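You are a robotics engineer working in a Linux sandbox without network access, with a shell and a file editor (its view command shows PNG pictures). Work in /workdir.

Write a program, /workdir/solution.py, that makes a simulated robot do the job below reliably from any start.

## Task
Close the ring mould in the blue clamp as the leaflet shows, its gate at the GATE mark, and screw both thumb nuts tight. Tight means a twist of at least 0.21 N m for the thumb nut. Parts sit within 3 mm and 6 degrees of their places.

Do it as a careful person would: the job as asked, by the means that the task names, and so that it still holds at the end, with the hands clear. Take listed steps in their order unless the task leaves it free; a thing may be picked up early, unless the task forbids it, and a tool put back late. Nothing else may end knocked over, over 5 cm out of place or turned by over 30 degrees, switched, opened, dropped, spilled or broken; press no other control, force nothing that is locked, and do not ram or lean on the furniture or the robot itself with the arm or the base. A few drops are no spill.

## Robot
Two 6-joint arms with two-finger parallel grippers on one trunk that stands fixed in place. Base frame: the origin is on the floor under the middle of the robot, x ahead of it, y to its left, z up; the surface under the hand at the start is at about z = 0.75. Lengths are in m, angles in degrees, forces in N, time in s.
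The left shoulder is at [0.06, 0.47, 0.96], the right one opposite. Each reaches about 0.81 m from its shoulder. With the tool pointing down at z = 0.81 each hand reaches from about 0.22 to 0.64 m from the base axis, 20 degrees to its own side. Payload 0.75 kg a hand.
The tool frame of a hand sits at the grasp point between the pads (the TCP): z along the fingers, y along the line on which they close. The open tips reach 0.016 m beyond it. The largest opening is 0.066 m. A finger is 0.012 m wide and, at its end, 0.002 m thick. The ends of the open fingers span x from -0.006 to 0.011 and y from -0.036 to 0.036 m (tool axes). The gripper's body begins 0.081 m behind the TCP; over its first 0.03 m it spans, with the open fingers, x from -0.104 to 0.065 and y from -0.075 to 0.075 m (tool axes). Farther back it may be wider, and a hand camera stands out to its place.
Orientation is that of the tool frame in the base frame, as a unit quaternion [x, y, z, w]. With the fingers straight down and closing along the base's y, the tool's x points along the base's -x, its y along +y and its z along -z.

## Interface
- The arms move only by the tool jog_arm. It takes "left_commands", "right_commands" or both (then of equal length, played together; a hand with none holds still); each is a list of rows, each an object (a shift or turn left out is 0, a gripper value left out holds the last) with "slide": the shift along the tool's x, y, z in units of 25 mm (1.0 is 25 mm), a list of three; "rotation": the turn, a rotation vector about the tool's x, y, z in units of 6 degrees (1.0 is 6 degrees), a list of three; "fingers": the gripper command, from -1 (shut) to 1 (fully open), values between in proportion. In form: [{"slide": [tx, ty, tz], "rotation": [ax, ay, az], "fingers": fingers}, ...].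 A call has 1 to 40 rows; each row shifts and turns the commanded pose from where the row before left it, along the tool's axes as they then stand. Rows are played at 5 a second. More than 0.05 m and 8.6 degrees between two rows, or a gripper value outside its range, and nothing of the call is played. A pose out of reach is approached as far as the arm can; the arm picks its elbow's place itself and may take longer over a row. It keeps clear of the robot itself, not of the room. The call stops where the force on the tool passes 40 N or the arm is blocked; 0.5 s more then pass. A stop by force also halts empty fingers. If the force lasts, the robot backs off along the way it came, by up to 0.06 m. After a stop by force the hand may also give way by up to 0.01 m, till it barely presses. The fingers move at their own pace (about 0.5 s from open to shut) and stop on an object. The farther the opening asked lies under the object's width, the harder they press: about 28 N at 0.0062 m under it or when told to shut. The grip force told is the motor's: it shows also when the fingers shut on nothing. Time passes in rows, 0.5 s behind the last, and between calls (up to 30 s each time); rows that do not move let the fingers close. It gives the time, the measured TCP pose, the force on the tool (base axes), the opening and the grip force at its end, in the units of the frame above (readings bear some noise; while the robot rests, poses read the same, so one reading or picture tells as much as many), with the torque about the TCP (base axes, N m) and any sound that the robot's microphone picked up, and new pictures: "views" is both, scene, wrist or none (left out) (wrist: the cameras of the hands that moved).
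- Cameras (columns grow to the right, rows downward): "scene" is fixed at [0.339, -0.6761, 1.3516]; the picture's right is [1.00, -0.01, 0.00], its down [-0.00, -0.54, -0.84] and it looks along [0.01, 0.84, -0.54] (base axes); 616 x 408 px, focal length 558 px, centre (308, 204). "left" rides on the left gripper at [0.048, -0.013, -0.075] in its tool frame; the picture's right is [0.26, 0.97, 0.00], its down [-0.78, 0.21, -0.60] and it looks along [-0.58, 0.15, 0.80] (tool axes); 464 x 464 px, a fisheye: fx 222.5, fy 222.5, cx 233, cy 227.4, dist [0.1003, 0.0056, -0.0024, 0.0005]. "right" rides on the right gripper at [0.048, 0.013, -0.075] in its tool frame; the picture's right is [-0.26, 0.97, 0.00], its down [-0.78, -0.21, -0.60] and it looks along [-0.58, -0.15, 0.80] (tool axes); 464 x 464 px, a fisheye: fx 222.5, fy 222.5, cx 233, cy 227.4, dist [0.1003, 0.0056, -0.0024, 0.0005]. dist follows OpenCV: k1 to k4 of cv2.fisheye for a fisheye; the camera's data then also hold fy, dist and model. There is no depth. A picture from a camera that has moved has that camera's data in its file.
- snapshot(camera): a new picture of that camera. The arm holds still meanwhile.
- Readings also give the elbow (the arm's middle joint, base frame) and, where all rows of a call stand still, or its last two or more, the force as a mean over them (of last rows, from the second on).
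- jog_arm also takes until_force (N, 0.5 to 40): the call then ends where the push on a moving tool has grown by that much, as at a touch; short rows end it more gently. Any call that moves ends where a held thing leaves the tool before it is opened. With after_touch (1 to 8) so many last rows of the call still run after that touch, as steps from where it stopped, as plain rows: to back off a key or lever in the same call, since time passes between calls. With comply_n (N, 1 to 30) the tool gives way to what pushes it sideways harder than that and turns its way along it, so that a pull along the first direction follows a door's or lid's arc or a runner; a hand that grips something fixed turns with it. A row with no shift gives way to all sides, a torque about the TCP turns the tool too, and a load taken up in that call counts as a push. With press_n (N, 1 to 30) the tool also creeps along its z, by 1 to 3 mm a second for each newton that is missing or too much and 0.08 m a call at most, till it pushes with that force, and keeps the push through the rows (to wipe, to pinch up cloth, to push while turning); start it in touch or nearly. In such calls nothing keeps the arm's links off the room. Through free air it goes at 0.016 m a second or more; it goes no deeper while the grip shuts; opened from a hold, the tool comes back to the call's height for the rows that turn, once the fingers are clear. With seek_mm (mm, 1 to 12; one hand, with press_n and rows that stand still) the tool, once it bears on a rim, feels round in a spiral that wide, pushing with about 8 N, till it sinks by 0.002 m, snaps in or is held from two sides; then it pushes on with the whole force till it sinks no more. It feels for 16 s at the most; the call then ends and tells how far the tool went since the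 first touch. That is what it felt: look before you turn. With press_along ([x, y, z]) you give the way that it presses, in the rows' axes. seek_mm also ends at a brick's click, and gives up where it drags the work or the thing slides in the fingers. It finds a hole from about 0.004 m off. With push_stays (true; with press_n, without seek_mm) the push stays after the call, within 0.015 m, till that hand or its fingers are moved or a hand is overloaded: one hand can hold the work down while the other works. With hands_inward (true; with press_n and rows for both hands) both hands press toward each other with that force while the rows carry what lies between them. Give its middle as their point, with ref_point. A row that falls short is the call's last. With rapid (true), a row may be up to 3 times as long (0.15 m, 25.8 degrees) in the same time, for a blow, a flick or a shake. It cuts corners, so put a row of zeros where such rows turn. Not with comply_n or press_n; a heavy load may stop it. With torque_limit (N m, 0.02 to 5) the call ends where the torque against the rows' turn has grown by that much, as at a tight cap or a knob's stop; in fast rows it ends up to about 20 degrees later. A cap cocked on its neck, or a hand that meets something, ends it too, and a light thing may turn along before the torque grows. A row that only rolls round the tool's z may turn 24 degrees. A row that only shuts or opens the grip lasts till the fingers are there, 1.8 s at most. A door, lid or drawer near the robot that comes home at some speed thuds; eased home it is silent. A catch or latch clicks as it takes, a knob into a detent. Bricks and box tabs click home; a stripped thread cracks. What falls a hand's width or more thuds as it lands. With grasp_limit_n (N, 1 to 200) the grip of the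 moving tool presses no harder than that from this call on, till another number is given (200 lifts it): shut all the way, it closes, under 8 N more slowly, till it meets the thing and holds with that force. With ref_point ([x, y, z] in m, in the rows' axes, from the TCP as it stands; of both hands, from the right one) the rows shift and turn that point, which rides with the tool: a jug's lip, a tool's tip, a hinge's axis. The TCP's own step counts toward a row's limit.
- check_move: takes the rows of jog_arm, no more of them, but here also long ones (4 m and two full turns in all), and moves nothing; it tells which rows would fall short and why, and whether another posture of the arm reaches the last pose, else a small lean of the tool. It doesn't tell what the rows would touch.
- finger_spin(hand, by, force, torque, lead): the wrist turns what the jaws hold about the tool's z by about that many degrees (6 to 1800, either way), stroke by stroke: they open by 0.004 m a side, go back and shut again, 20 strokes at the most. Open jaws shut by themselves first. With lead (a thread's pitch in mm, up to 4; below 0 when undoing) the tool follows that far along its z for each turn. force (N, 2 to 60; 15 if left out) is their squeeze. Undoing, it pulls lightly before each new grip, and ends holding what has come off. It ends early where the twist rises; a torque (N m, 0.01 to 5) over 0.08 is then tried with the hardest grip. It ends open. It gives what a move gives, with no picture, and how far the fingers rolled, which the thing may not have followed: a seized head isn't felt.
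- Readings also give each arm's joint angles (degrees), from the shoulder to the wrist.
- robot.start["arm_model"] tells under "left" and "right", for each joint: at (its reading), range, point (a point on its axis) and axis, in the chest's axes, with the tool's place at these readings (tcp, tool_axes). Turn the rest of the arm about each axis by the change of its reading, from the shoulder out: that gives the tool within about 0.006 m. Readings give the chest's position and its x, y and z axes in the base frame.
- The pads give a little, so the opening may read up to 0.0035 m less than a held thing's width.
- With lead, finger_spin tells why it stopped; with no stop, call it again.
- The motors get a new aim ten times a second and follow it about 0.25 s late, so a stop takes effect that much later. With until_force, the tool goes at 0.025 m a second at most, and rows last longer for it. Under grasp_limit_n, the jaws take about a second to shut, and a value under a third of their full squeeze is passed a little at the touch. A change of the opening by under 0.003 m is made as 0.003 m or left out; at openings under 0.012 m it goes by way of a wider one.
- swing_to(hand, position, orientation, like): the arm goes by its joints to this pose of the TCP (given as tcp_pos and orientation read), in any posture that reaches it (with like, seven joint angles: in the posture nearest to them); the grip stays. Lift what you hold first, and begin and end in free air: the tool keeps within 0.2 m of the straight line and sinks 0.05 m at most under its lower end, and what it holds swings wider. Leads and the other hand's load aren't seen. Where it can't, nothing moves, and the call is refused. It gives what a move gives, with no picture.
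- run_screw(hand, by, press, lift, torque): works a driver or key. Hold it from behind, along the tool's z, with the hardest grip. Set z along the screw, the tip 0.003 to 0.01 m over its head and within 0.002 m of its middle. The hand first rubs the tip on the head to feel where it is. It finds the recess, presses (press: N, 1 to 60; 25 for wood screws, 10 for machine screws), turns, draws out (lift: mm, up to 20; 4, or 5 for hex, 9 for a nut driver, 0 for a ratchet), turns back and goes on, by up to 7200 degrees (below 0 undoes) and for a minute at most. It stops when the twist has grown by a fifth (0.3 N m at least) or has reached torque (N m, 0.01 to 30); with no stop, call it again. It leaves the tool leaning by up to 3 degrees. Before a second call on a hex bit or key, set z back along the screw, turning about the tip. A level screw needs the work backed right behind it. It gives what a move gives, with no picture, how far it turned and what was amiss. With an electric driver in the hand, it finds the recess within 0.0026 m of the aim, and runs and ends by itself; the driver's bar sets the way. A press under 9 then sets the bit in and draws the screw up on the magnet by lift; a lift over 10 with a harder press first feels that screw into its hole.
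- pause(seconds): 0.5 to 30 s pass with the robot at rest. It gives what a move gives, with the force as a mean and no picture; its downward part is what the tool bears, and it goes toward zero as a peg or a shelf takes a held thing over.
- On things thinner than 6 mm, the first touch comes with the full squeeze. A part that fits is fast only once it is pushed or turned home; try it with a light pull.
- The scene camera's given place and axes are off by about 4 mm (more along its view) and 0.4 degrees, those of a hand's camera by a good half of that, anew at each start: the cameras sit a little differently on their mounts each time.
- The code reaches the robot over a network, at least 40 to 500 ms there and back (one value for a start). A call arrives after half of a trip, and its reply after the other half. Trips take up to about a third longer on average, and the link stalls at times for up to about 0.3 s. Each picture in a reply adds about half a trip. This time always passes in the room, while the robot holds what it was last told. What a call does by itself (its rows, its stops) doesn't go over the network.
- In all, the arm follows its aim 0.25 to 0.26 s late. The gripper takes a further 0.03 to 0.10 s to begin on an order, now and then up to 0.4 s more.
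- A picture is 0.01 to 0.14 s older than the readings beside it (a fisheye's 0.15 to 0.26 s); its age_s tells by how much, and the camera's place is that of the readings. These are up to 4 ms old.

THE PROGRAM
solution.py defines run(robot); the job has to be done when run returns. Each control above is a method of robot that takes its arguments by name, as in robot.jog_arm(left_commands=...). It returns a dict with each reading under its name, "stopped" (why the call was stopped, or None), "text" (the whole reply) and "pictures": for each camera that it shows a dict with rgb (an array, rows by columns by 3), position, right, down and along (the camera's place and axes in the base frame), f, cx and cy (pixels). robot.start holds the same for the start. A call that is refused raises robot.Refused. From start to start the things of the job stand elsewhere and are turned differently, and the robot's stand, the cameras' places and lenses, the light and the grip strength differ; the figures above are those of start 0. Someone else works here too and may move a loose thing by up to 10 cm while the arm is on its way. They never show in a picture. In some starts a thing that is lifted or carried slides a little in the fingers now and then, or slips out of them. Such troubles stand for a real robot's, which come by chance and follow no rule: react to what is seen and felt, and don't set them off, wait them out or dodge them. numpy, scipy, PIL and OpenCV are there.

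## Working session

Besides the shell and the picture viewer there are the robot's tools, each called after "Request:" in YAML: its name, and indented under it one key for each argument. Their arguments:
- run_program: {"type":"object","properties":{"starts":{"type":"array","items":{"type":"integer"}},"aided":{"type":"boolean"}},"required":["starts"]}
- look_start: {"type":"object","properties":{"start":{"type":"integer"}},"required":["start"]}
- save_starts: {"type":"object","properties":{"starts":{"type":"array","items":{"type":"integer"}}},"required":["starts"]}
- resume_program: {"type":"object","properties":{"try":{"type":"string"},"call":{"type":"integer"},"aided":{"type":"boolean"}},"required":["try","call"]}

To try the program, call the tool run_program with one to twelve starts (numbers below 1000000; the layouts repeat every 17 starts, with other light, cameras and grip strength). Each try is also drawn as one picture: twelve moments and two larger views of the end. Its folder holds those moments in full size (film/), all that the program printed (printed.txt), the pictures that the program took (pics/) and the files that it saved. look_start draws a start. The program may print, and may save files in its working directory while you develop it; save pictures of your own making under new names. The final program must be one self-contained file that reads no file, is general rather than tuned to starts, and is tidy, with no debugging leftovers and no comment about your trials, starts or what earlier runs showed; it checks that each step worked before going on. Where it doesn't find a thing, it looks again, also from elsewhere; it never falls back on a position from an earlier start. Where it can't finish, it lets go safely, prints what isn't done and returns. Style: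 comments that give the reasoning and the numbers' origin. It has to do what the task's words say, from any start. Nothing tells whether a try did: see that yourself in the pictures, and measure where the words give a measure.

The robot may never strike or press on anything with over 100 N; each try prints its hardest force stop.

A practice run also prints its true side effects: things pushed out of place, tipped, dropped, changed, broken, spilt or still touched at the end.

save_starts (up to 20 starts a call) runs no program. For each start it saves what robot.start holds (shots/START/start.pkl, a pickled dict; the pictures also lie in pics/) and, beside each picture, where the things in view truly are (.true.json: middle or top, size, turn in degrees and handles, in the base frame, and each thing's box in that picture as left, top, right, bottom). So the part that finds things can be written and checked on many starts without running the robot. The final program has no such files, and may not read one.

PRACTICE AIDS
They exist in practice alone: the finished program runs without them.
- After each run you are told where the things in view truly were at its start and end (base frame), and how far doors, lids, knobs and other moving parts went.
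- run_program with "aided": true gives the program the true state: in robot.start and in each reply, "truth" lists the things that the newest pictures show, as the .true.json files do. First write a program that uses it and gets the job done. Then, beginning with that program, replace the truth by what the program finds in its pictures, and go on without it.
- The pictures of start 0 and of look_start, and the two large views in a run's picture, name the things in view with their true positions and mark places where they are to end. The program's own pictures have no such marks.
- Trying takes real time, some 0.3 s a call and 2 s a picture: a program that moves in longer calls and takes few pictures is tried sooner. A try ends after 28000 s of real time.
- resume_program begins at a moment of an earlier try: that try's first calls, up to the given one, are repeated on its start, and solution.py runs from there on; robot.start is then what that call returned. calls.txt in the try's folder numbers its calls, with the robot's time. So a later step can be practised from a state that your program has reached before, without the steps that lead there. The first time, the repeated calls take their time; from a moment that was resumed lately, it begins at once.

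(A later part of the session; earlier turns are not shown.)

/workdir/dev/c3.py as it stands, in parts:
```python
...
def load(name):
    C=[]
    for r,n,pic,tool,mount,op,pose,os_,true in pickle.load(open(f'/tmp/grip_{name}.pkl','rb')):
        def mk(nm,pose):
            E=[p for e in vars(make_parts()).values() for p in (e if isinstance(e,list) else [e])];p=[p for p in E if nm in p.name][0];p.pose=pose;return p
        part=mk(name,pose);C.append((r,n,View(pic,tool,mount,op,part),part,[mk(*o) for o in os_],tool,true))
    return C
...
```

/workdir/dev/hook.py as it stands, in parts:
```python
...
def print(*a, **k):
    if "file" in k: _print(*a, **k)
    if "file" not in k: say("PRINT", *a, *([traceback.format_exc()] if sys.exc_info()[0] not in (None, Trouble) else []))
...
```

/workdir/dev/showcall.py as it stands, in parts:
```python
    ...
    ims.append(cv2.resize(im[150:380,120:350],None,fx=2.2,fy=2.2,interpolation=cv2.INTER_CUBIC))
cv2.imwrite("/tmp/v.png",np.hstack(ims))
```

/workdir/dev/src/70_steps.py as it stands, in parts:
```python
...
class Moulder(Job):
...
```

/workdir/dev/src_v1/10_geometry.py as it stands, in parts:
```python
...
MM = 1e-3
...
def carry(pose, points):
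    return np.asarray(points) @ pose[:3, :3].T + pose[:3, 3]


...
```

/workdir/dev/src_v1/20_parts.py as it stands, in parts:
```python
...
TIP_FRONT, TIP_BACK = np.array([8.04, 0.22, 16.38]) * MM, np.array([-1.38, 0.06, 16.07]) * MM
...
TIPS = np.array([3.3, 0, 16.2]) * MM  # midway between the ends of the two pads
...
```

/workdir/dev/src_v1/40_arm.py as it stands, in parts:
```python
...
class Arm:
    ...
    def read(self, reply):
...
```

View /workdir/runs/051_start100/film.png

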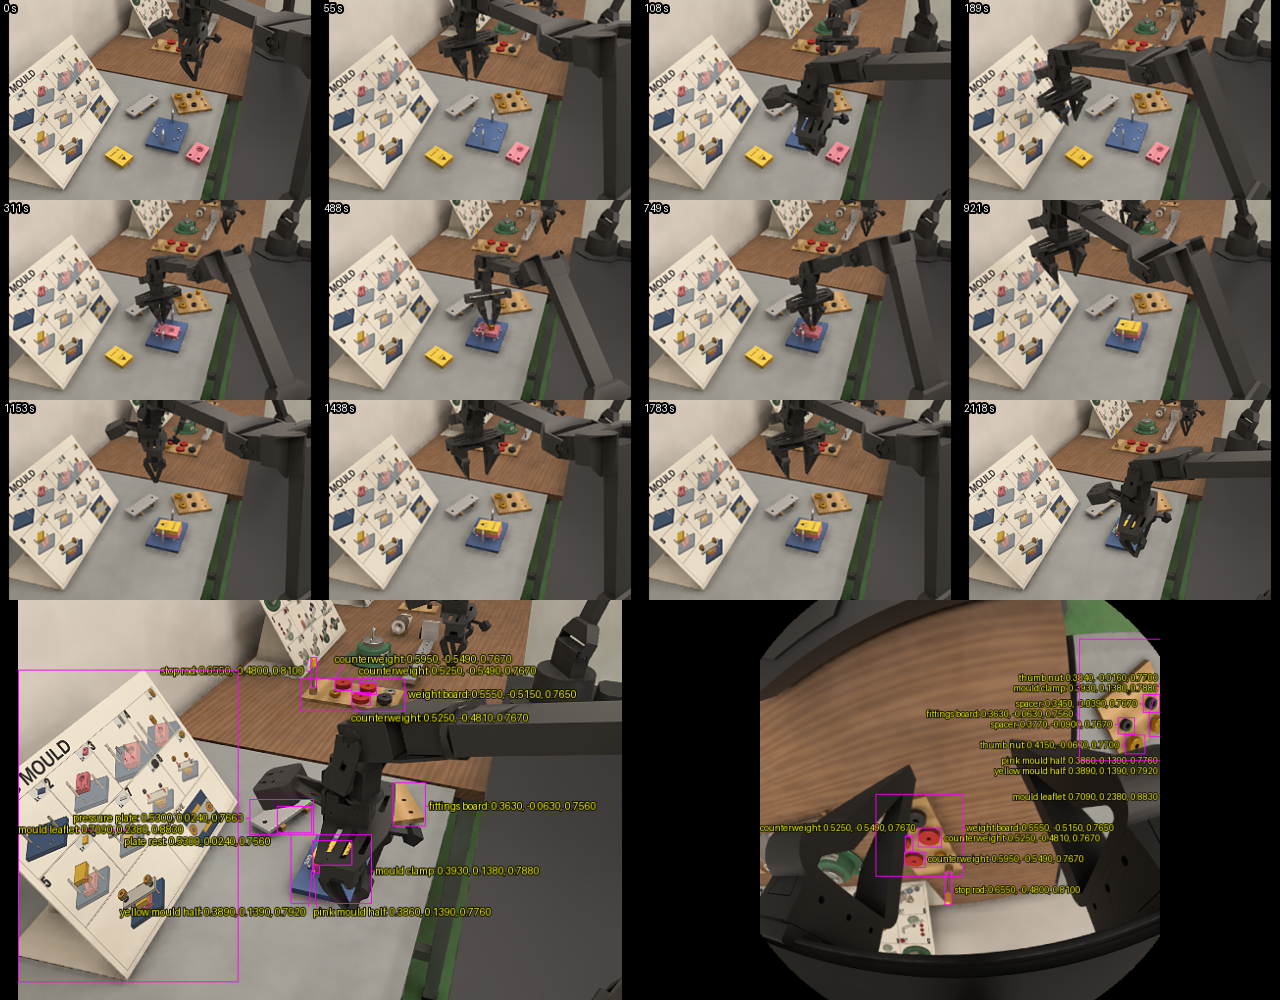

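```bash
cd /workdir; ls runs/051_start100 runs/051_start100/pics | head -30; ls runs/051_start100/pics | wc -l; sed -n 1,6p runs/051_start100/calls.txt | cut -c1-400; cat runs/051_start100/pics/$(ls runs/051_start100/pics | grep json | sed -n 10p) | head -c 900
```

```text
runs/051_start100:
calls.txt
film
film.png
pics
printed.txt
solution.py

runs/051_start100/pics:
000_left.json
000_left.png
000_right.json
000_right.png
000_scene.json
000_scene.png
004_left.json
004_left.png
006_left.json
006_left.png
010_left.json
010_left.png
015_left.json
015_left.png
019_left.json
019_left.png
023_left.json
023_left.png
027_left.json
027_left.png
030_left.json
422
1 2.7 s jog_arm
2 5.8 s jog_arm
3 6.8 s jog_arm
4 10.5 s jog_arm
5 11.5 s jog_arm
6 14.8 s jog_arm
{"position": [0.4041, 0.1321, 0.9771], "right": [0.2175, -0.9717, -0.0916], "down": [-0.8479, -0.2346, 0.4754], "along": [-0.4835, -0.0256, -0.875], "f": 222.5, "cx": 233.0, "cy": 227.4, "fy": 222.5, "dist": [0.1003, 0.0056, -0.0024, 0.0005], "model": "fisheye", "age_s": 0.229}
```

```bash
cd /workdir; cat > dev/pm.py <<'E'
"""pm.py RUN a b [step] [x0 y0 size]: montage of the program's own pictures between two calls"""
import sys,glob,cv2,numpy as np,os
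run,a,b=sys.argv[1],int(sys.argv[2]),int(sys.argv[3]);step=int(sys.argv[4]) if len(sys.argv)>4 else 1
x0,y0,size=map(int,sys.argv[5:8]) if len(sys.argv)>5 else (120,60,230)
T={int(l.split()[0]):l.split()[1] for l in open(f'/workdir/runs/{run}/calls.txt')}
fs=sorted((int(os.path.basename(f).split('_')[0]),f) for f in glob.glob(f'/workdir/runs/{run}/pics/*.png'))
fs=[(n,f) for n,f in fs if a<=n<=b][::step][:30];ims=[];W=300 if len(fs)<=20 else 250
for n,f in fs:
    im=cv2.resize(cv2.imread(f)[y0:y0+size,x0:x0+size],(W,W),interpolation=cv2.INTER_AREA if size>W else cv2.INTER_CUBIC)
    cv2.putText(im,f'{n} {f.split("_")[-1][0]} {T.get(n)}s',(3,14),0,.5,(0,255,255),1);ims.append(im)
k=1500//W
while len(ims)%k: ims.append(np.zeros_like(ims[0]))
cv2.imwrite('/tmp/v.png',np.vstack([np.hstack(ims[i:i+k]) for i in range(0,len(ims),k)]));print([n for n,f in fs])
E
awk '$2>440 && $2<900{print $1}' runs/051_start100/calls.txt | sed -n '1p;$p'; python3 dev/pm.py 051_start100 235 400
```

```text
201
493
[239, 241, 250, 258, 268, 282, 290, 292, 297, 314, 315, 318, 322, 325, 328, 331, 343, 344, 347, 352, 355, 358, 365, 366, 369, 374, 377, 380, 382, 393]
```

View /tmp/v.png

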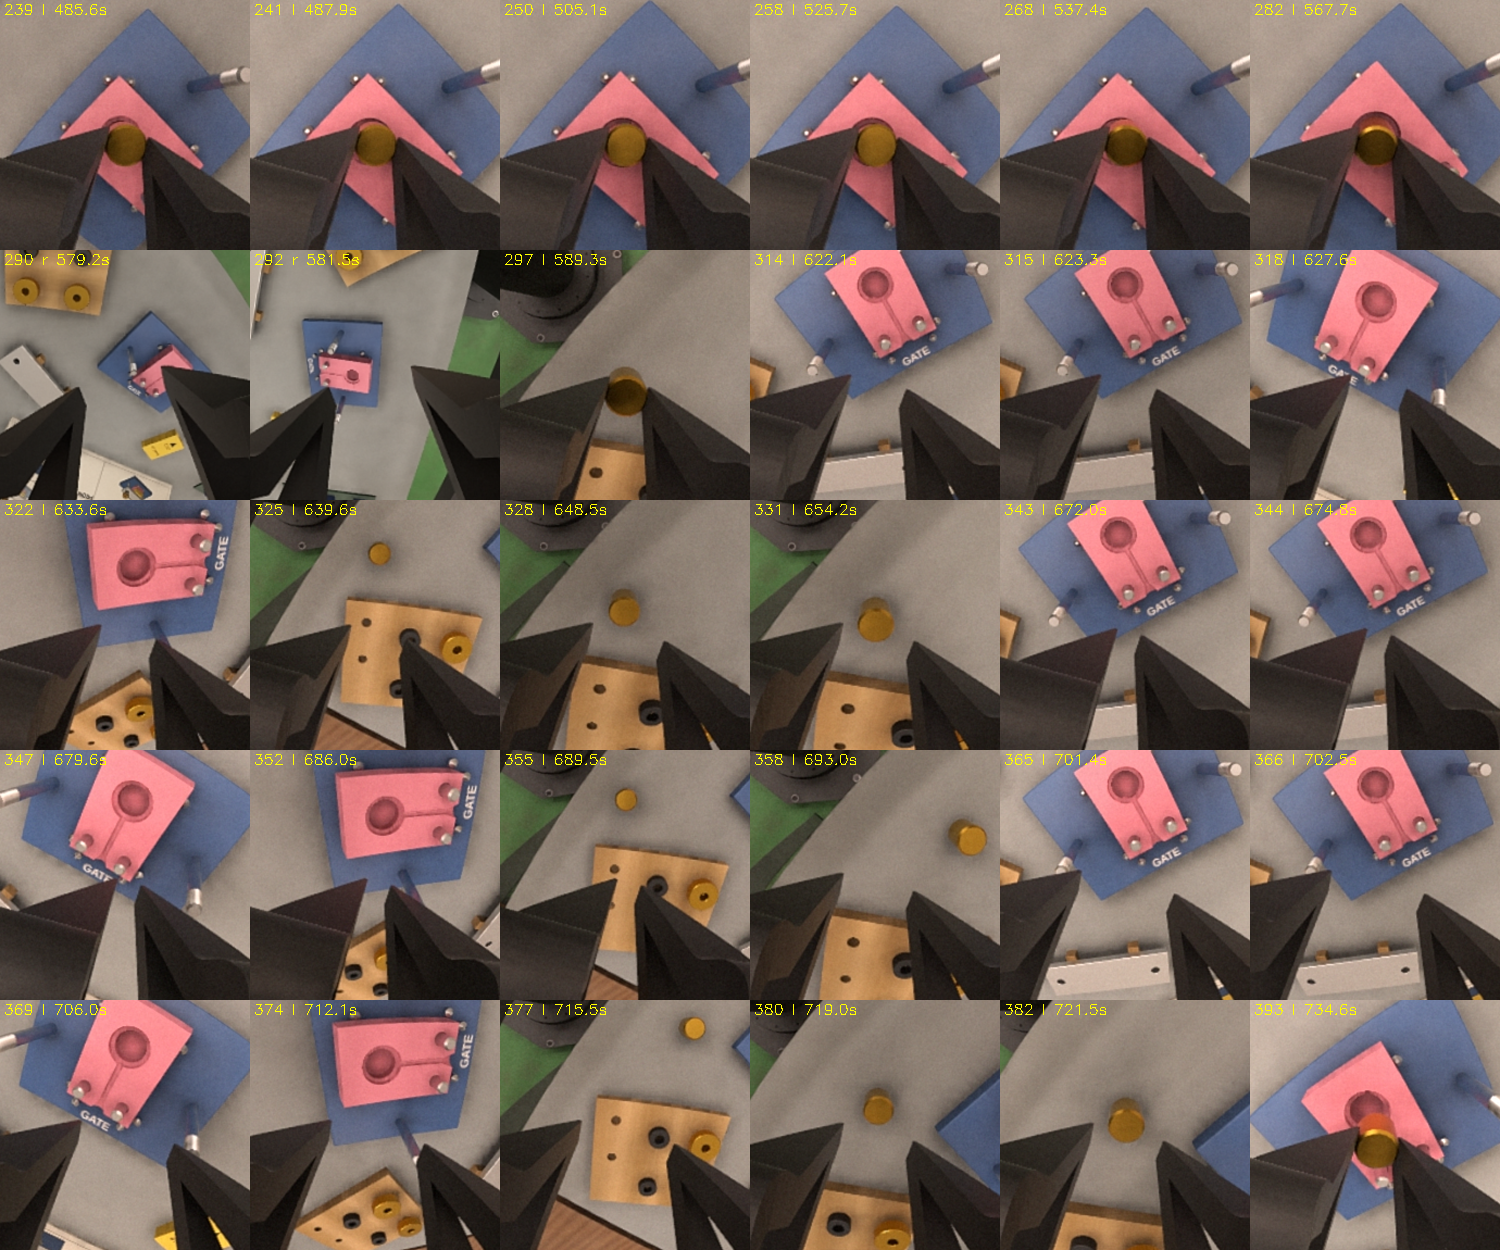

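```bash
cd /workdir; python3 - <<'E'
import cv2,numpy as np
a=cv2.imread('runs/051_start95/film.png')[:600];b=cv2.imread('runs/051_start106/film.png')
cv2.imwrite('/tmp/v2.png',np.vstack([a,b[200:]]))
E
python3 dev/pm.py 051_start95 640 790 1 0 0 464
```

```text
[642, 644, 649, 651, 662, 680, 682, 694, 699, 713, 715, 717, 722, 724, 735, 750, 753, 776, 777, 779, 781, 784, 787, 789]
```

View /tmp/v2.png

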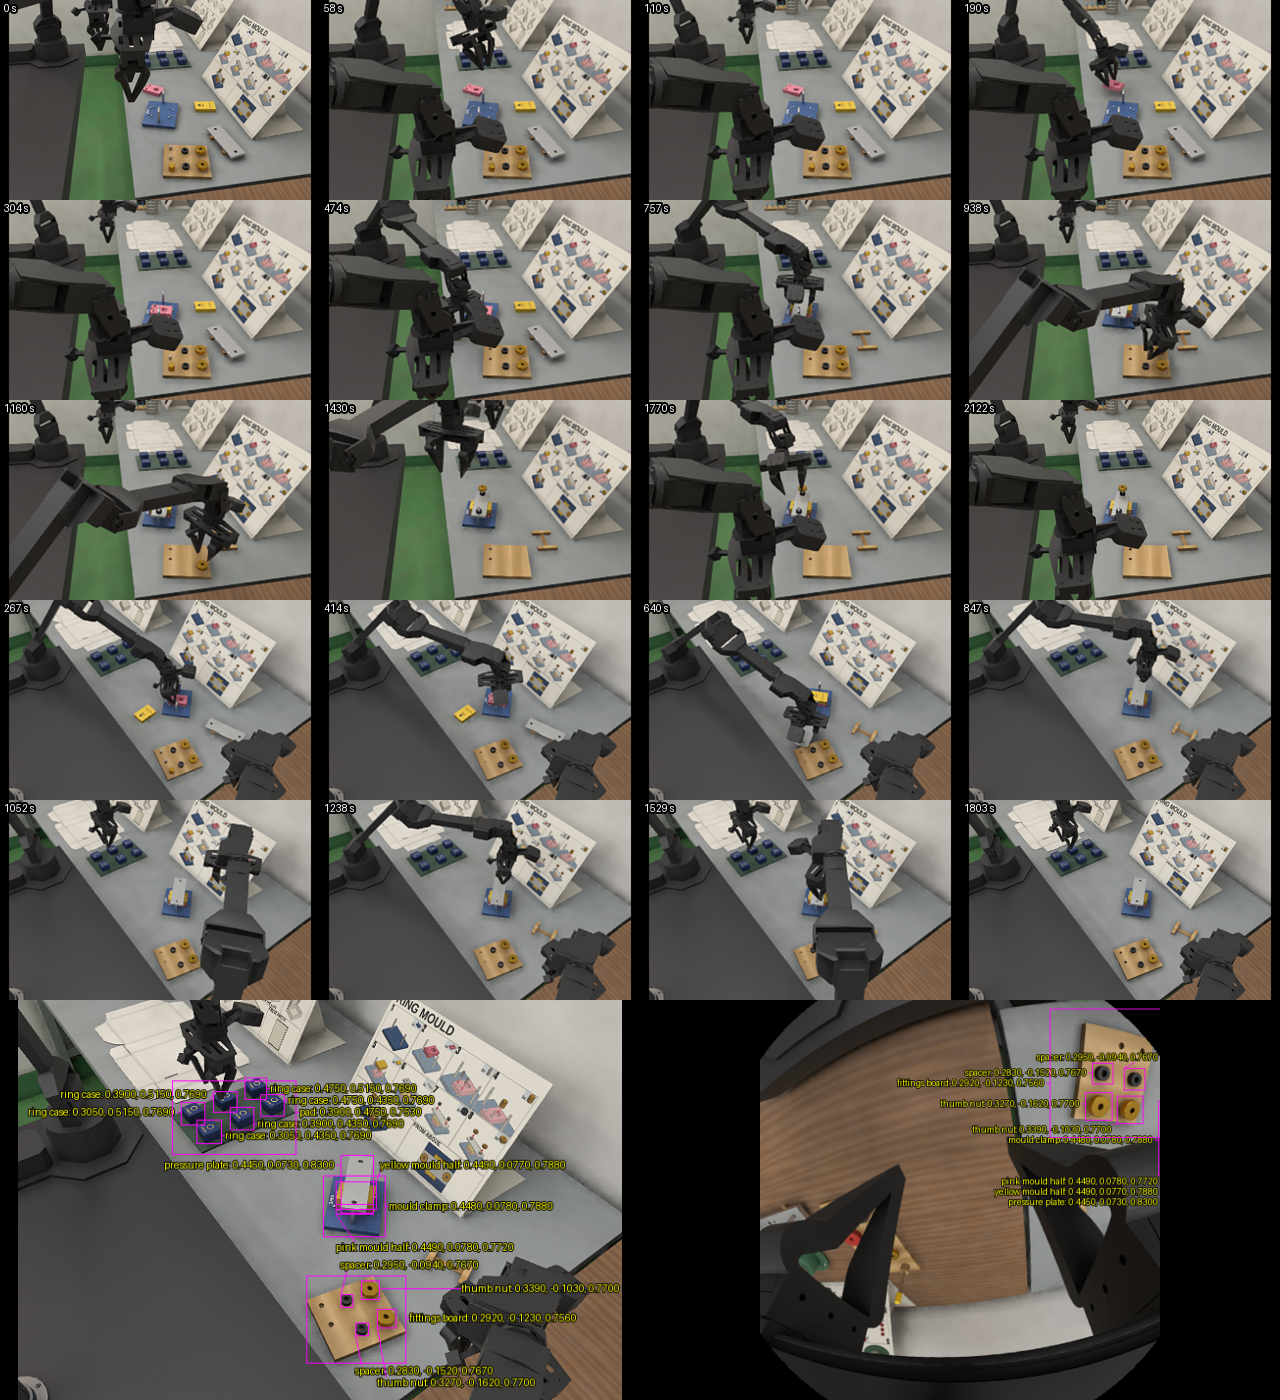

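View /tmp/v.png

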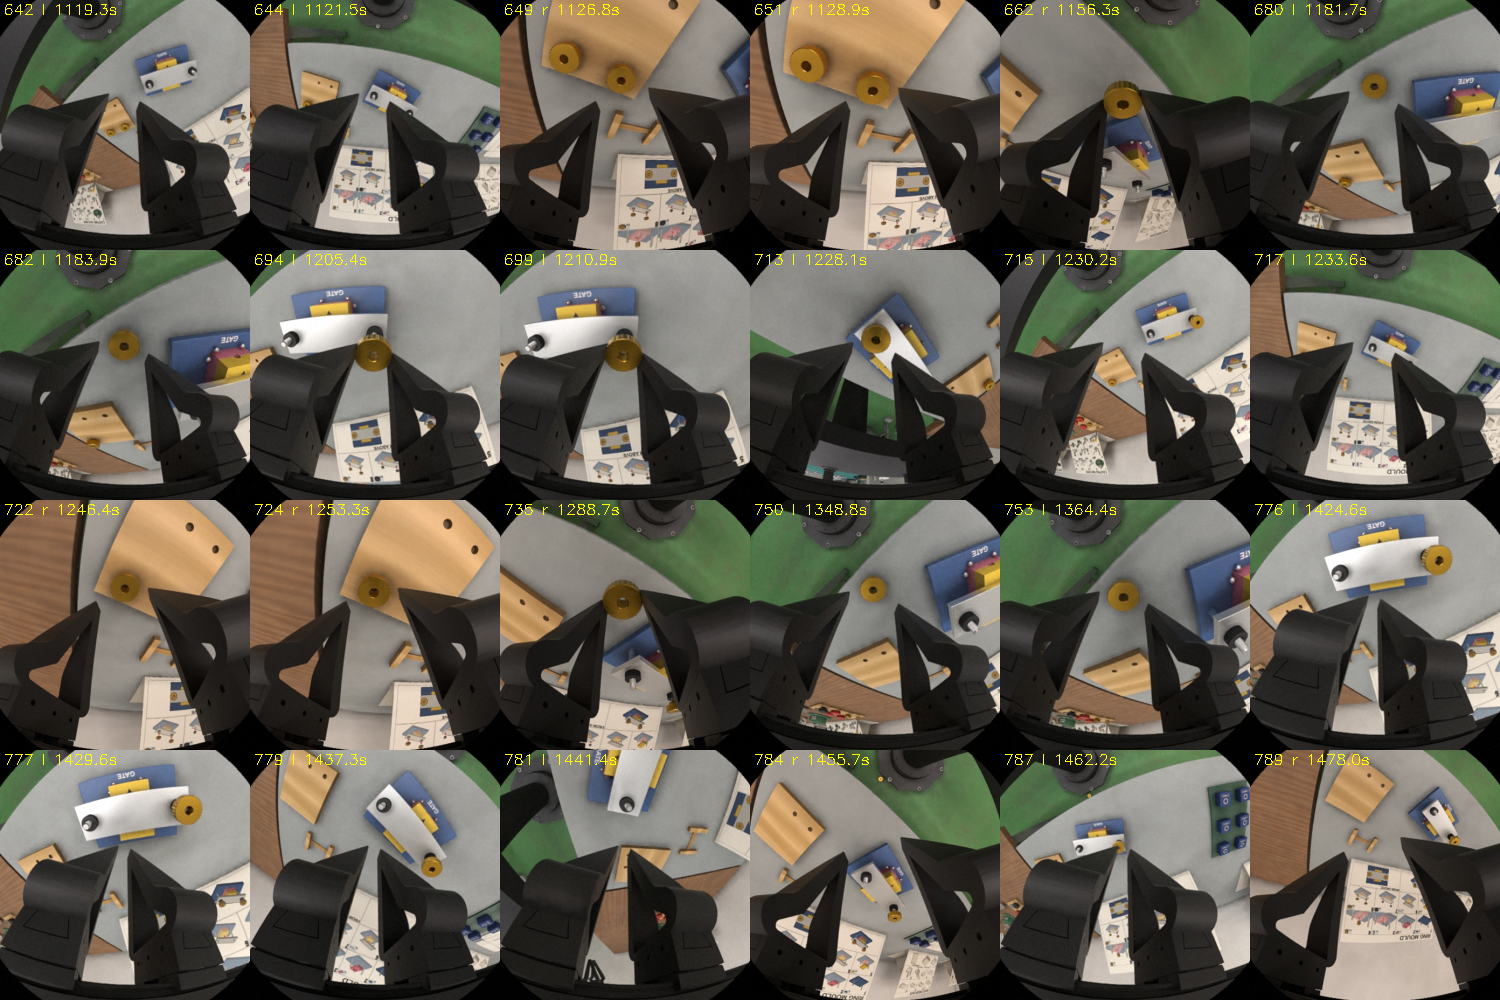

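```bash
cd /workdir; awk '$2>560 && $2<860{print $1}' runs/051_start106/calls.txt | sed -n '1p;$p'; python3 dev/pm.py 051_start106 350 520 1 60 20 340; awk '$1>=753 && $1<=776' runs/051_start95/calls.txt | tr '\n' ';'
```

```text
306
415
[363, 364, 366, 370, 374, 379, 382, 399, 400, 404, 409, 411, 413, 415, 417, 419, 423, 425, 427, 429, 431, 434, 437, 439, 441, 445, 447, 449, 456, 458]
753 1364.4 s jog_arm;754 1365.2 s jog_arm;755 1370.2 s jog_arm;756 1371.1 s jog_arm;757 1376.3 s jog_arm;758 1377.2 s jog_arm;759 1381.2 s jog_arm;760 1383.7 s jog_arm;761 1384.6 s jog_arm;762 1385.8 s jog_arm;763 1389.5 s jog_arm;764 1392.8 s jog_arm;765 1393.7 s jog_arm;766 1394.7 s jog_arm;767 1398.1 s jog_arm;768 1399.0 s jog_arm;769 1405.5 s jog_arm;770 1406.3 s jog_arm;771 1410.4 s jog_arm;772 1411.2 s jog_arm;773 1418.0 s jog_arm;774 1418.9 s jog_arm;775 1423.8 s jog_arm;776 1424.6 s jog_arm;
```

View /tmp/v.png

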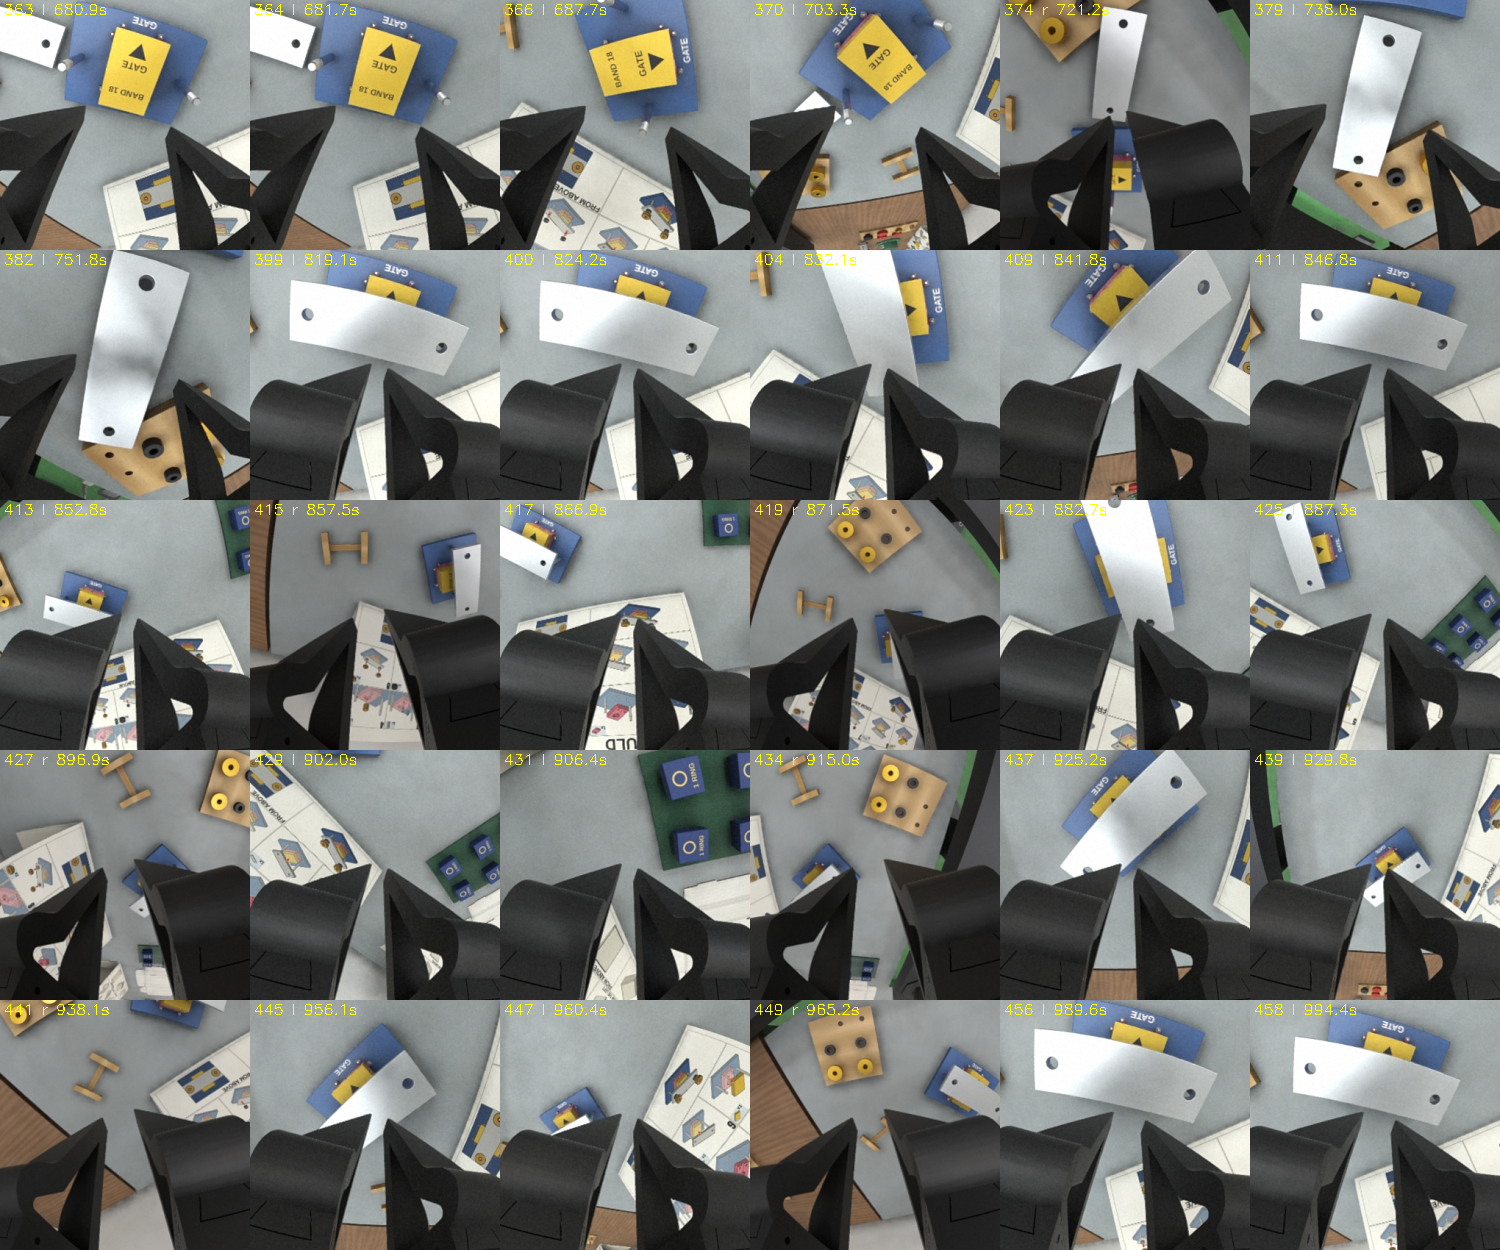

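```bash
cd /workdir/dev; cat > sl.py <<'E'
"""slides of held parts, from aided recordings"""
import pickle,glob,numpy as np,sys
from scipy.spatial.transform import Rotation as R
from collections import Counter
np.set_printoptions(precision=0,suppress=True)
W={'pressure plate':48,'thumb nut':30,'brass core':18,'spacer':20,'locating pin':8,'pink mould half':47,'yellow mould half':47}
holds=Counter();out=[]
for d in sorted(glob.glob('/workdir/runs/04[3678]*')+glob.glob('/workdir/runs/050*')+glob.glob('/workdir/runs/03[57]*')):
    try: st,log,_=pickle.load(open(d+'/rec.pkl','rb'))
    except Exception: continue
    if st['t']>1: continue
    for side in 'left','right':
        held=None;shut=False
        for n,(nm,k,r) in enumerate(log,1):
            rows=k.get(side+'_commands',[]);f=[x['fingers'] for x in rows if 'fingers' in x]
            Rm=R.from_quat(r[side+'_orientation']).as_matrix();tip=np.array(r[side+'_tcp_pos'])+Rm@[.0033,0,.0162];op=r[side+'_opening']*1e3
            if f:
                held=None
                if f[0]==-1:
                    c=[t for t in r.get('truth') or [] if t['name'] in W and abs(W[t['name']]-op)<4 and np.linalg.norm(np.array(t['centre'])-tip)<.04]
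                    if c:
                        t=min(c,key=lambda t:np.linalg.norm(np.array(t['centre'])-tip))
                        if not(t['name']=='thumb nut' and t['centre'][2]>.81): held=t['name'];holds[held]+=1;n0=n;t0=r['t'];last=(np.array(t['centre'])-tip)@Rm*1e3;tl=t['tilt'];z0=t['centre'][2];pr=r;fz=[]
                continue
            if not held: continue
            c=[t for t in r.get('truth') or [] if t['name']==held]
            t=min(c,key=lambda t:np.linalg.norm(np.array(t['centre'])-tip)) if c else None
            if op<W[held]-6:
                print('OUT  ',d[-11:],side[0],held,f'call +{n-n0} t+{pr["t"]-t0:.0f}..{r["t"]-t0:.0f} rows {len(rows)} z {pr[side+"_tcp_pos"][2]:.3f}>{r[side+"_tcp_pos"][2]:.3f} F{pr[side+"_finger_force"]:.0f}',t and (t['centre'],t['tilt']));held=None;continue
            if t:
                now=(np.array(t['centre'])-tip)@Rm*1e3
                dz=(Rm@(now-last))
                if n-n0<8 and np.linalg.norm(tip-np.array(t['centre']))<.04 and dz[2]<-2.5: print('slide',d[-11:],side[0],held,f'call +{n-n0} t+{r["t"]-t0:.0f} rows {len(rows)} z {r[side+"_tcp_pos"][2]:.3f}',dz,tl,t['tilt'])
                last=now;tl=t['tilt']
            pr=r
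print(holds)
E
python3 sl.py > /tmp/sl.txt; grep OUT /tmp/sl.txt; grep -c slide /tmp/sl.txt; grep slide /tmp/sl.txt | head -40; tail -1 /tmp/sl.txt
```

```text
OUT   035_start19 r thumb nut call +1 t+0..2 rows 7 z 0.787>0.803 F33 ([0.451, -0.023, 0.77], 0)
OUT   035_start21 r pressure plate call +2 t+2..4 rows 9 z 0.801>0.847 F33 ([0.497, -0.129, 0.766], 0)
OUT   035_start22 l thumb nut call +2 t+2..4 rows 10 z 0.793>0.822 F30 ([0.319, -0.011, 0.758], 0)
OUT   037_start25 l pink mould half call +11 t+15..17 rows 2 z 0.798>0.796 F33 ([0.393, 0.066, 0.772], 0)
OUT   037_start31 l pressure plate call +1 t+0..3 rows 7 z 0.782>0.807 F30 ([0.523, -0.017, 0.766], 0)
OUT   037_start32 l yellow mould half call +85 t+116..121 rows 29 z 0.878>0.967 F31 ([0.294, 0.067, 0.758], 180)
OUT   037_start34 l pressure plate call +2 t+2..3 rows 10 z 0.794>0.828 F33 ([0.304, 0.068, 0.754], 0)
OUT   043_start40 l pressure plate call +3 t+5..7 rows 9 z 0.866>0.867 F31 ([0.366, 0.164, 0.761], 17)
OUT   043_start44 l pressure plate call +2 t+2..4 rows 10 z 0.789>0.853 F33 ([0.38, -0.048, 0.754], 0)
OUT   043_start44 l pressure plate call +2 t+2..4 rows 10 z 0.788>0.855 F33 ([0.378, -0.042, 0.754], 0)
OUT   043_start44 l pressure plate call +3 t+5..8 rows 40 z 0.867>0.865 F33 ([0.383, -0.032, 0.754], 0)
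OUT   046_start52 r pressure plate call +3 t+4..7 rows 13 z 0.865>0.871 F26 ([0.4, -0.026, 0.787], 19)
OUT   047_start56 l pressure plate call +1 t+0..3 rows 7 z 0.768>0.795 F30 ([0.277, 0.009, 0.754], 0)
OUT   048_start71 l thumb nut call +2 t+2..5 rows 9 z 0.804>0.872 F33 ([0.324, 0.009, 0.758], 180)
OUT   048_start72 l pressure plate call +2 t+2..4 rows 10 z 0.790>0.816 F33 ([0.271, 0.002, 0.754], 0)
OUT   048_start73 l thumb nut call +45 t+62..63 rows 2 z 0.861>0.868 F25 ([0.493, 0.084, 0.829], 0)
69
slide 035_start20 l pink mould half call +3 t+12 rows 32 z 0.876 [ 4. -4. -5.] 1 1
slide 035_start21 r pressure plate call +3 t+8 rows 13 z 0.862 [-6.  2. -4.] 0 2
slide 035_start22 l pink mould half call +3 t+11 rows 26 z 0.867 [ 1.  6. -3.] 1 0
slide 035_start22 l yellow mould half call +2 t+5 rows 10 z 0.870 [-0. -0. -3.] 1 1
slide 035_start23 l pink mould half call +3 t+10 rows 22 z 0.878 [ 2. -3. -8.] 1 0
slide 035_start24 l locating pin call +3 t+9 rows 18 z 0.876 [-1.  0. -3.] 1 2
slide 035_start24 l pressure plate call +3 t+10 rows 24 z 0.873 [-2.  1. -4.] 2 1
slide 037_start24 l pressure plate call +3 t+10 rows 23 z 0.878 [-1. -1. -4.] 2 1
slide 037_start30 l pink mould half call +4 t+12 rows 7 z 0.813 [-0.  0. -3.] 1 5
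slide 037_start32 l yellow mould half call +2 t+5 rows 10 z 0.867 [-2. -1. -3.] 0 0
slide 037_start32 l yellow mould half call +3 t+11 rows 28 z 0.869 [-7.  5. -8.] 0 1
slide 037_start34 l spacer call +3 t+13 rows 39 z 0.871 [-6. -2. -5.] 0 0
slide 043_start37 l pink mould half call +3 t+12 rows 32 z 0.871 [ 3. -4. -5.] 1 1
slide 043_start37 l spacer call +3 t+14 rows 40 z 0.872 [  1. -11.  -3.] 1 1
slide 043_start39 l pink mould half call +3 t+11 rows 28 z 0.868 [ 0.  6. -3.] 1 0
slide 043_start39 l locating pin call +3 t+8 rows 14 z 0.883 [ 4.  1. -4.] 1 1
slide 043_start41 l pressure plate call +3 t+10 rows 24 z 0.876 [-2.  1. -4.] 1 1
slide 043_start43 r pressure plate call +5 t+22 rows 24 z 0.860 [-2. -2. -7.] 13 0
slide 043_start44 r pressure plate call +3 t+8 rows 15 z 0.871 [ 1. -1. -3.] 4 7
slide 046_start46 l thumb nut call +3 t+8 rows 10 z 0.880 [ 1.  1. -3.] 0 5
slide 046_start49 l pressure plate call +3 t+13 rows 40 z 0.872 [  1.  14. -15.] 0 3
slide 046_start49 l spacer call +3 t+10 rows 23 z 0.867 [-7.  5. -3.] 1 1
slide 046_start50 l yellow mould half call +3 t+10 rows 22 z 0.870 [ 1. -0. -4.] 0 1
slide 046_start50 l pressure plate call +1 t+2 rows 7 z 0.789 [ 1.  0. -4.] 0 1
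slide 046_start51 l locating pin call +3 t+9 rows 18 z 0.877 [-3.  2. -3.] 1 1
slide 046_start52 l yellow mould half call +3 t+12 rows 33 z 0.871 [ -3. -11.  -6.] 0 1
slide 046_start52 l pressure plate call +3 t+11 rows 29 z 0.877 [-10.  -5.  -5.] 19 0
slide 046_start54 l pink mould half call +3 t+12 rows 32 z 0.875 [ 3. -4. -4.] 0 2
slide 047_start55 r thumb nut call +3 t+5 rows 7 z 0.820 [-2.  1. -4.] 0 1
slide 047_start56 l pink mould half call +3 t+11 rows 27 z 0.869 [ 0.  6. -4.] 0 0
slide 047_start56 l locating pin call +3 t+9 rows 16 z 0.887 [ 7.  2. -5.] 3 2
slide 047_start56 l spacer call +3 t+9 rows 16 z 0.875 [ 2. -1. -3.] 0 0
slide 047_start58 l pressure plate call +3 t+10 rows 24 z 0.876 [-1.  1. -5.] 1 0
slide 047_start58 l spacer call +3 t+9 rows 18 z 0.868 [-1.  1. -3.] 0 1
slide 047_start60 l thumb nut call +1 t+2 rows 7 z 0.795 [-0. -0. -3.] 0 4
slide 047_start62 l yellow mould half call +3 t+10 rows 19 z 0.866 [ 1.  2. -4.] 0 1
slide 047_start66 l pink mould half call +3 t+9 rows 17 z 0.876 [-7.  5. -3.] 0 1
slide 047_start66 l pressure plate call +3 t+9 rows 17 z 0.873 [ 6. -3. -4.] 1 1
slide 048_start68 l spacer call +3 t+14 rows 40 z 0.864 [ 0.  1. -5.] 1 32
slide 048_start68 l spacer call +4 t+20 rows 23 z 0.870 [-6.  1. -5.] 32 1
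Counter({'thumb nut': 224, 'locating pin': 155, 'spacer': 134, 'pressure plate': 105, 'pink mould half': 80, 'brass core': 74, 'yellow mould half': 66})
```

```bash
cd /workdir/dev; cat > sl2.py <<'E'
from cases import *
rows=[]
for d in sorted(glob.glob('/workdir/runs/04[3678]*')+glob.glob('/workdir/runs/050*')):
    try: st,log,_=pickle.load(open(d+'/rec.pkl','rb'));ck=pickle.load(open(d+'/ck_0.pkl','rb'))
    except Exception: continue
    if st['t']>1: continue
    job=Moulder(SimpleNamespace(start=st))
    for arm,dd in zip((job.left,job.right),ck['arms']):
        arm.offset=dd['offset'];side=arm.side;held=None
        for n,(nm,k,r) in enumerate(log,1):
            rr=k.get(side+'_commands',[]);f=[x['fingers'] for x in rr if 'fingers' in x];op=r[side+'_opening']*1e3
            if f:
                held=None
                if f[0]==-1:
                    arm.read(r);tip=carry(arm.tool,TIPS)
                    c=[t for t in r.get('truth') or [] if (t['name'],True) in (('pressure plate',abs(op-47)<4),('thumb nut',abs(op-29)<3)) and norm(t['centre']-tip)<.04 and t['centre'][2]<.8 and t['tilt']<30]
                    if c:
                        t=min(c,key=lambda t:norm(t['centre']-tip));low=carry(arm.tool,np.array([TIP_FRONT,TIP_BACK]))[:,2].min()
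                        held=[t['name'],d[-11:],side[0],round((t['foot_top_z'][1]-low)/MM,1),round(np.degrees(np.arccos(-arm.tool[2,2]))),round(norm((t['centre']-tip)[:2])/MM),round(t['centre'][2],3),r[side+'_finger_force'],op,False];rows.append(held)
                continue
            if held and op<held[8]-6: held[9]=True;held=None
for name in 'pressure plate','thumb nut':
    R=[r for r in rows if r[0]==name];A=np.array([r[3:] for r in R],float)
    print(name,len(R),'depth,lean,offcentre',np.percentile(A[:,:3],[0,10,25,50,75,100],axis=0).T)
    for r in R:
        if r[9]:print('  OUT',r)
    if name[0]=='p': print(sorted((r[3],r[4],r[5],int(r[9])) for r in R))
E
python3 sl2.py | sed 's/np.float64//g'
```

```text
pressure plate 78 depth,lean,offcentre [[-0.2   2.7   3.62  4.8   5.88 24.7 ]
 [ 0.    0.   10.   10.   14.5  41.  ]
 [ 1.    2.    3.    5.    7.   16.  ]]
  OUT ['pressure plate', '043_start40', 'l', (2.9), 10, 6, 0.754, 31.2, 47.5, True]
  OUT ['pressure plate', '043_start44', 'l', (3.3), 10, 3, 0.754, 32.8, 47.300000000000004, True]
  OUT ['pressure plate', '043_start44', 'l', (5.3), 10, 3, 0.754, 33.7, 47.300000000000004, True]
  OUT ['pressure plate', '043_start44', 'l', (1.4), 10, 3, 0.754, 32.6, 47.300000000000004, True]
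  OUT ['pressure plate', '046_start52', 'r', (3.6), 10, 10, 0.766, 25.7, 47.4, True]
  OUT ['pressure plate', '047_start56', 'l', (3.1), 10, 2, 0.754, 30.0, 47.300000000000004, True]
  OUT ['pressure plate', '048_start72', 'l', (2.9), 10, 3, 0.754, 32.9, 47.4, True]
[((-0.2), 40, 10, 0), ((0.7), 30, 13, 0), ((1.4), 10, 3, 1), ((1.4), 31, 8, 0), ((2.2), 9, 5, 0), ((2.2), 10, 5, 0), ((2.3), 41, 13, 0), ((2.7), 10, 4, 0), ((2.7), 30, 8, 0), ((2.9), 10, 3, 1), ((2.9), 10, 6, 1), ((3.0), 20, 4, 0), ((3.1), 0, 3, 0), ((3.1), 9, 2, 0), ((3.1), 10, 2, 1), ((3.1), 10, 5, 0), ((3.3), 10, 3, 1), ((3.4), 10, 6, 0), ((3.6), 10, 4, 0), ((3.6), 10, 10, 1), ((3.7), 10, 5, 0), ((3.7), 10, 5, 0), ((3.7), 10, 6, 0), ((3.7), 20, 7, 0), ((3.8), 10, 2, 0), ((3.8), 10, 6, 0), ((3.8), 20, 8, 0), ((3.9), 0, 2, 0), ((3.9), 41, 6, 0), ((4.0), 9, 6, 0), ((4.1), 10, 5, 0), ((4.1), 41, 10, 0), ((4.4), 30, 7, 0), ((4.5), 0, 7, 0), ((4.5), 9, 4, 0), ((4.5), 9, 7, 0), ((4.5), 10, 5, 0), ((4.7), 10, 2, 0), ((4.8), 0, 2, 0), ((4.8), 0, 7, 0), ((4.8), 1, 7, 0), ((4.9), 10, 2, 0), ((4.9), 10, 3, 0), ((5.0), 10, 5, 0), ((5.1), 0, 3, 0), ((5.1), 0, 7, 0), ((5.1), 10, 10, 0), ((5.2), 10, 4, 0), ((5.2), 10, 10, 0), ((5.2), 40, 6, 0), ((5.3), 10, 2, 0), ((5.3), 10, 3, 1), ((5.3), 10, 5, 0), ((5.3), 40, 8, 0), ((5.5), 0, 3, 0), ((5.5), 10, 3, 0), ((5.7), 10, 3, 0), ((5.8), 10, 3, 0), ((5.9), 30, 10, 0), ((5.9), 41, 7, 0), ((6.1), 1, 8, 0), ((6.1), 10, 6, 0), ((6.1), 30, 4, 0), ((6.2), 10, 5, 0), ((6.3), 0, 8, 0), ((6.3), 10, 1, 0), ((6.3), 10, 2, 0), ((6.3), 10, 5, 0), ((6.4), 10, 3, 0), ((6.4), 10, 5, 0), ((6.5), 10, 10, 0), ((7.1), 30, 4, 0), ((7.3), 30, 15, 0), ((7.5), 10, 5, 0), ((7.7), 10, 7, 0), ((8.0), 10, 4, 0), ((10.9), 30, 16, 0), ((24.7), 16, 6, 0)]
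thumb nut 167 depth,lean,offcentre [[ 4.8  5.9  6.7  7.3  7.8 14.4]
 [ 0.   0.   0.   0.   1.  40. ]
 [ 0.   1.6  2.   4.   5.   8. ]]
  OUT ['thumb nut', '048_start71', 'l', (5.5), 0, 5, 0.758, 33.0, 28.7, True]
  OUT ['thumb nut', '048_start73', 'l', (8.0), 0, 2, 0.758, 29.3, 28.6, True]
```

```bash
cd /workdir/dev; cat > tries.py <<'E'
import glob,re,sys,collections
import numpy as np
T=collections.defaultdict(list);V=collections.defaultdict(list)
for pre in sys.argv[1:]:
  for f in sorted(glob.glob(f'/workdir/runs/{pre}*/dev.log')):
    cur=None;name=None
    for l in open(f):
        m=re.match(r'\[(\d+)\] take (.+) (left|right) cost (\S+) lean (\d+) \[(.*)\]',l)
        if m: cur=dict(name=m[2],lean=int(m[5]),s=[],run=f.split('/')[3][-7:],n=int(m[1]),side=m[3])
        m=re.match(r'\[(\d+)\] sink left (\S+)',l)
        if m and cur: cur['s'].append(float(m[2]))
        if cur and ('] seated' in l or 'PRINT' in l):
            cur['end']='ok' if 'True' in l else l.strip()[-40:];T[cur['name']].append(cur);cur=None
for name,R in T.items():
    R=[r for r in R if r['s']];print('==',name,len(R))
    for lean in sorted({r['lean']//10*10 for r in R}):
        print('  lean',lean,sorted(collections.Counter(len(r['s']) for r in R if r['lean']//10*10==lean).items()))
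    print('  values',sorted(collections.Counter(int(round(v)) for r in R for v in r['s']).items()))
    for r in R:
        if r['end']!='ok' and 'inj' not in r['end'] or len(r['s'])>3: print('   ',r['run'],r['n'],r['lean'],np.round(r['s']).astype(int).tolist(),r['end'])
E
python3 tries.py 043 046 047 048 050
```

```text
== pink half 56
  lean 10 [(1, 8)]
  lean 20 [(1, 48)]
  values [(0, 37), (1, 18), (3, 1)]
== locating pin 95
  lean 0 [(1, 30), (2, 2)]
  lean 10 [(1, 24), (2, 3), (3, 1)]
  lean 20 [(1, 16), (2, 2), (3, 1), (6, 1), (12, 1)]
  lean 30 [(1, 10), (3, 1), (11, 2), (12, 1)]
  values [(-3, 1), (-2, 27), (-1, 48), (0, 15), (1, 2), (3, 1), (4, 1), (5, 2), (6, 7), (7, 17), (8, 20), (9, 13), (11, 1)]
    start35 155 20 [6, 7, 6, 6, 6, -2] ok
    start39 150 30 [8, 8, 7, 8, 7, 8, 7, 8, 7, 7, -2] ok
    start42 123 30 [9, 9, 9, 9, 9, 9, 9, 8, 9, 9, 0] ok
    start59 160 30 [8, 8, 7, 7, 7, 7, 7, 7, 7, 7, 5, 1] [302] seated locating pin False
    start59 325 0 [11, -2] [387] seated locating pin False
    start61 93 30 [5, 4, 3] [155] seated locating pin False
    start63 134 20 [8, 8, 8, 8, 8, 8, 8, 8, 8, 8, 7, 9]  Trouble: the locating pin doesn't go in
    start70 126 10 [1] the locating pin has slid in the fingers
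== brass core 44
  lean 0 [(1, 15), (2, 1)]
  lean 10 [(1, 3)]
  lean 20 [(1, 14), (2, 2), (4, 1), (9, 1)]
  lean 30 [(1, 5), (3, 1)]
  lean 40 [(1, 1)]
  values [(-1, 9), (0, 22), (1, 8), (2, 3), (3, 2), (4, 1), (5, 3), (6, 2), (7, 4), (8, 5), (14, 1)]
    start39 302 0 [8, 0] [363] seated brass core False
    start66 193 20 [8, 7, 8, 1] ok
    start89 270 20 [6, 6, 7, 5, 5, 14, 7, 5, 3] ok
== yellow half 48
  lean 0 [(1, 28), (2, 4), (3, 2), (4, 2), (5, 1), (12, 5)]
  lean 10 [(1, 1)]
  lean 20 [(1, 3)]
  lean 30 [(1, 2)]
  values [(-1, 8), (0, 33), (1, 2), (7, 5), (8, 30), (9, 7), (10, 23), (11, 13)]
    start39 571 0 [10, 8, 8, 8, 7, 8, 8, 8, 8, 8, 8, 10] T Trouble: the yellow half doesn't go in
    start39 746 0 [7, 11, 8, 8, 8, 11, 8, 10, 10, 8, 8, 8] T Trouble: the yellow half doesn't go in
    start39 920 0 [7, 10, 11, 8, 8, 8, 8, 8, 10, 8, 10, 8] T Trouble: the yellow half doesn't go in
    start39 1091 0 [9, 9, 7, 10, 8, 10, 8, 11, 11, 8, 10, 8] T Trouble: the yellow half doesn't go in
    start39 1273 0 [10, 9, 7, 9, 8, 10, 8, 11, 11, 8, 9, 9] T Trouble: the yellow half doesn't go in
    start42 361 0 [10, 10, 11, 0] ok
    start56 263 0 [10, 9, 10, 10, -1] ok
    start64 233 0 [10, 11, 11, 0] ok
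== pressure plate 42
  lean 10 [(1, 24), (2, 2), (3, 1), (4, 1), (6, 1)]
  lean 30 [(1, 7), (2, 1)]
  lean 40 [(1, 3), (3, 1), (4, 1)]
  values [(-2, 1), (-1, 11), (0, 27), (1, 3), (13, 1), (14, 10), (15, 5), (31, 2)]
    start37 306 10 [14, 14, 14, 0] ok
    start40 327 10 [31, 14, 14, 14, 13, -1] ok
    start58 263 40 [15, 14, 14, -1] ok
== spacer 86
  lean 0 [(1, 19), (2, 3)]
  lean 10 [(1, 29), (2, 4), (3, 1), (5, 1)]
  lean 20 [(1, 14), (2, 3), (3, 4), (4, 1), (5, 1)]
  lean 30 [(1, 2), (3, 3), (11, 1)]
  values [(-5, 1), (-4, 4), (-3, 38), (-2, 43), (5, 1), (6, 17), (7, 17), (23, 9), (24, 3)]
    start36 328 20 [23, 7, 6, -2] ok
    start38 423 30 [24, 23, 7, 7, 7, 7, 7, 23, 23, 23, -2] ok
    start45 301 10 [-3] e: the spacer has pivoted in the fingers
    start50 340 10 [-3] e: the spacer has pivoted in the fingers
    start58 310 10 [23, 7, 7, 7, -2] ok
    start72 422 20 [23, 7, 7, 7, -3] ok
== thumb nut 88
  lean 0 [(1, 73), (2, 6), (3, 3), (4, 1), (5, 4), (12, 1)]
  values [(-10, 1), (-8, 1), (-6, 2), (-5, 1), (-4, 4), (-3, 5), (-2, 6), (0, 12), (1, 68), (2, 13), (3, 3), (5, 7), (6, 7)]
    start44 749 0 [6, 6, 6, 6, 1] ok
    start71 531 0 [-10, -2, -2, -6, -4, -3, 0, 1, -5, 0, -3, -3] INT Trouble: the thumb nut doesn't go in
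    start71 759 0 [-8, -2, -6, -4] ok
    start73 624 0 [1, 0] uble: the thumb nut has left the fingers
    start86 735 0 [0, -3, -2, -2, 2] [803] PRINT Trouble: injected nut
    start89 736 0 [1, -3, 2, -2, 3] [802] PRINT Trouble: injected nut
    start90 812 0 [0, -4, 3, -4, 1] [879] PRINT Trouble: injected nut
```

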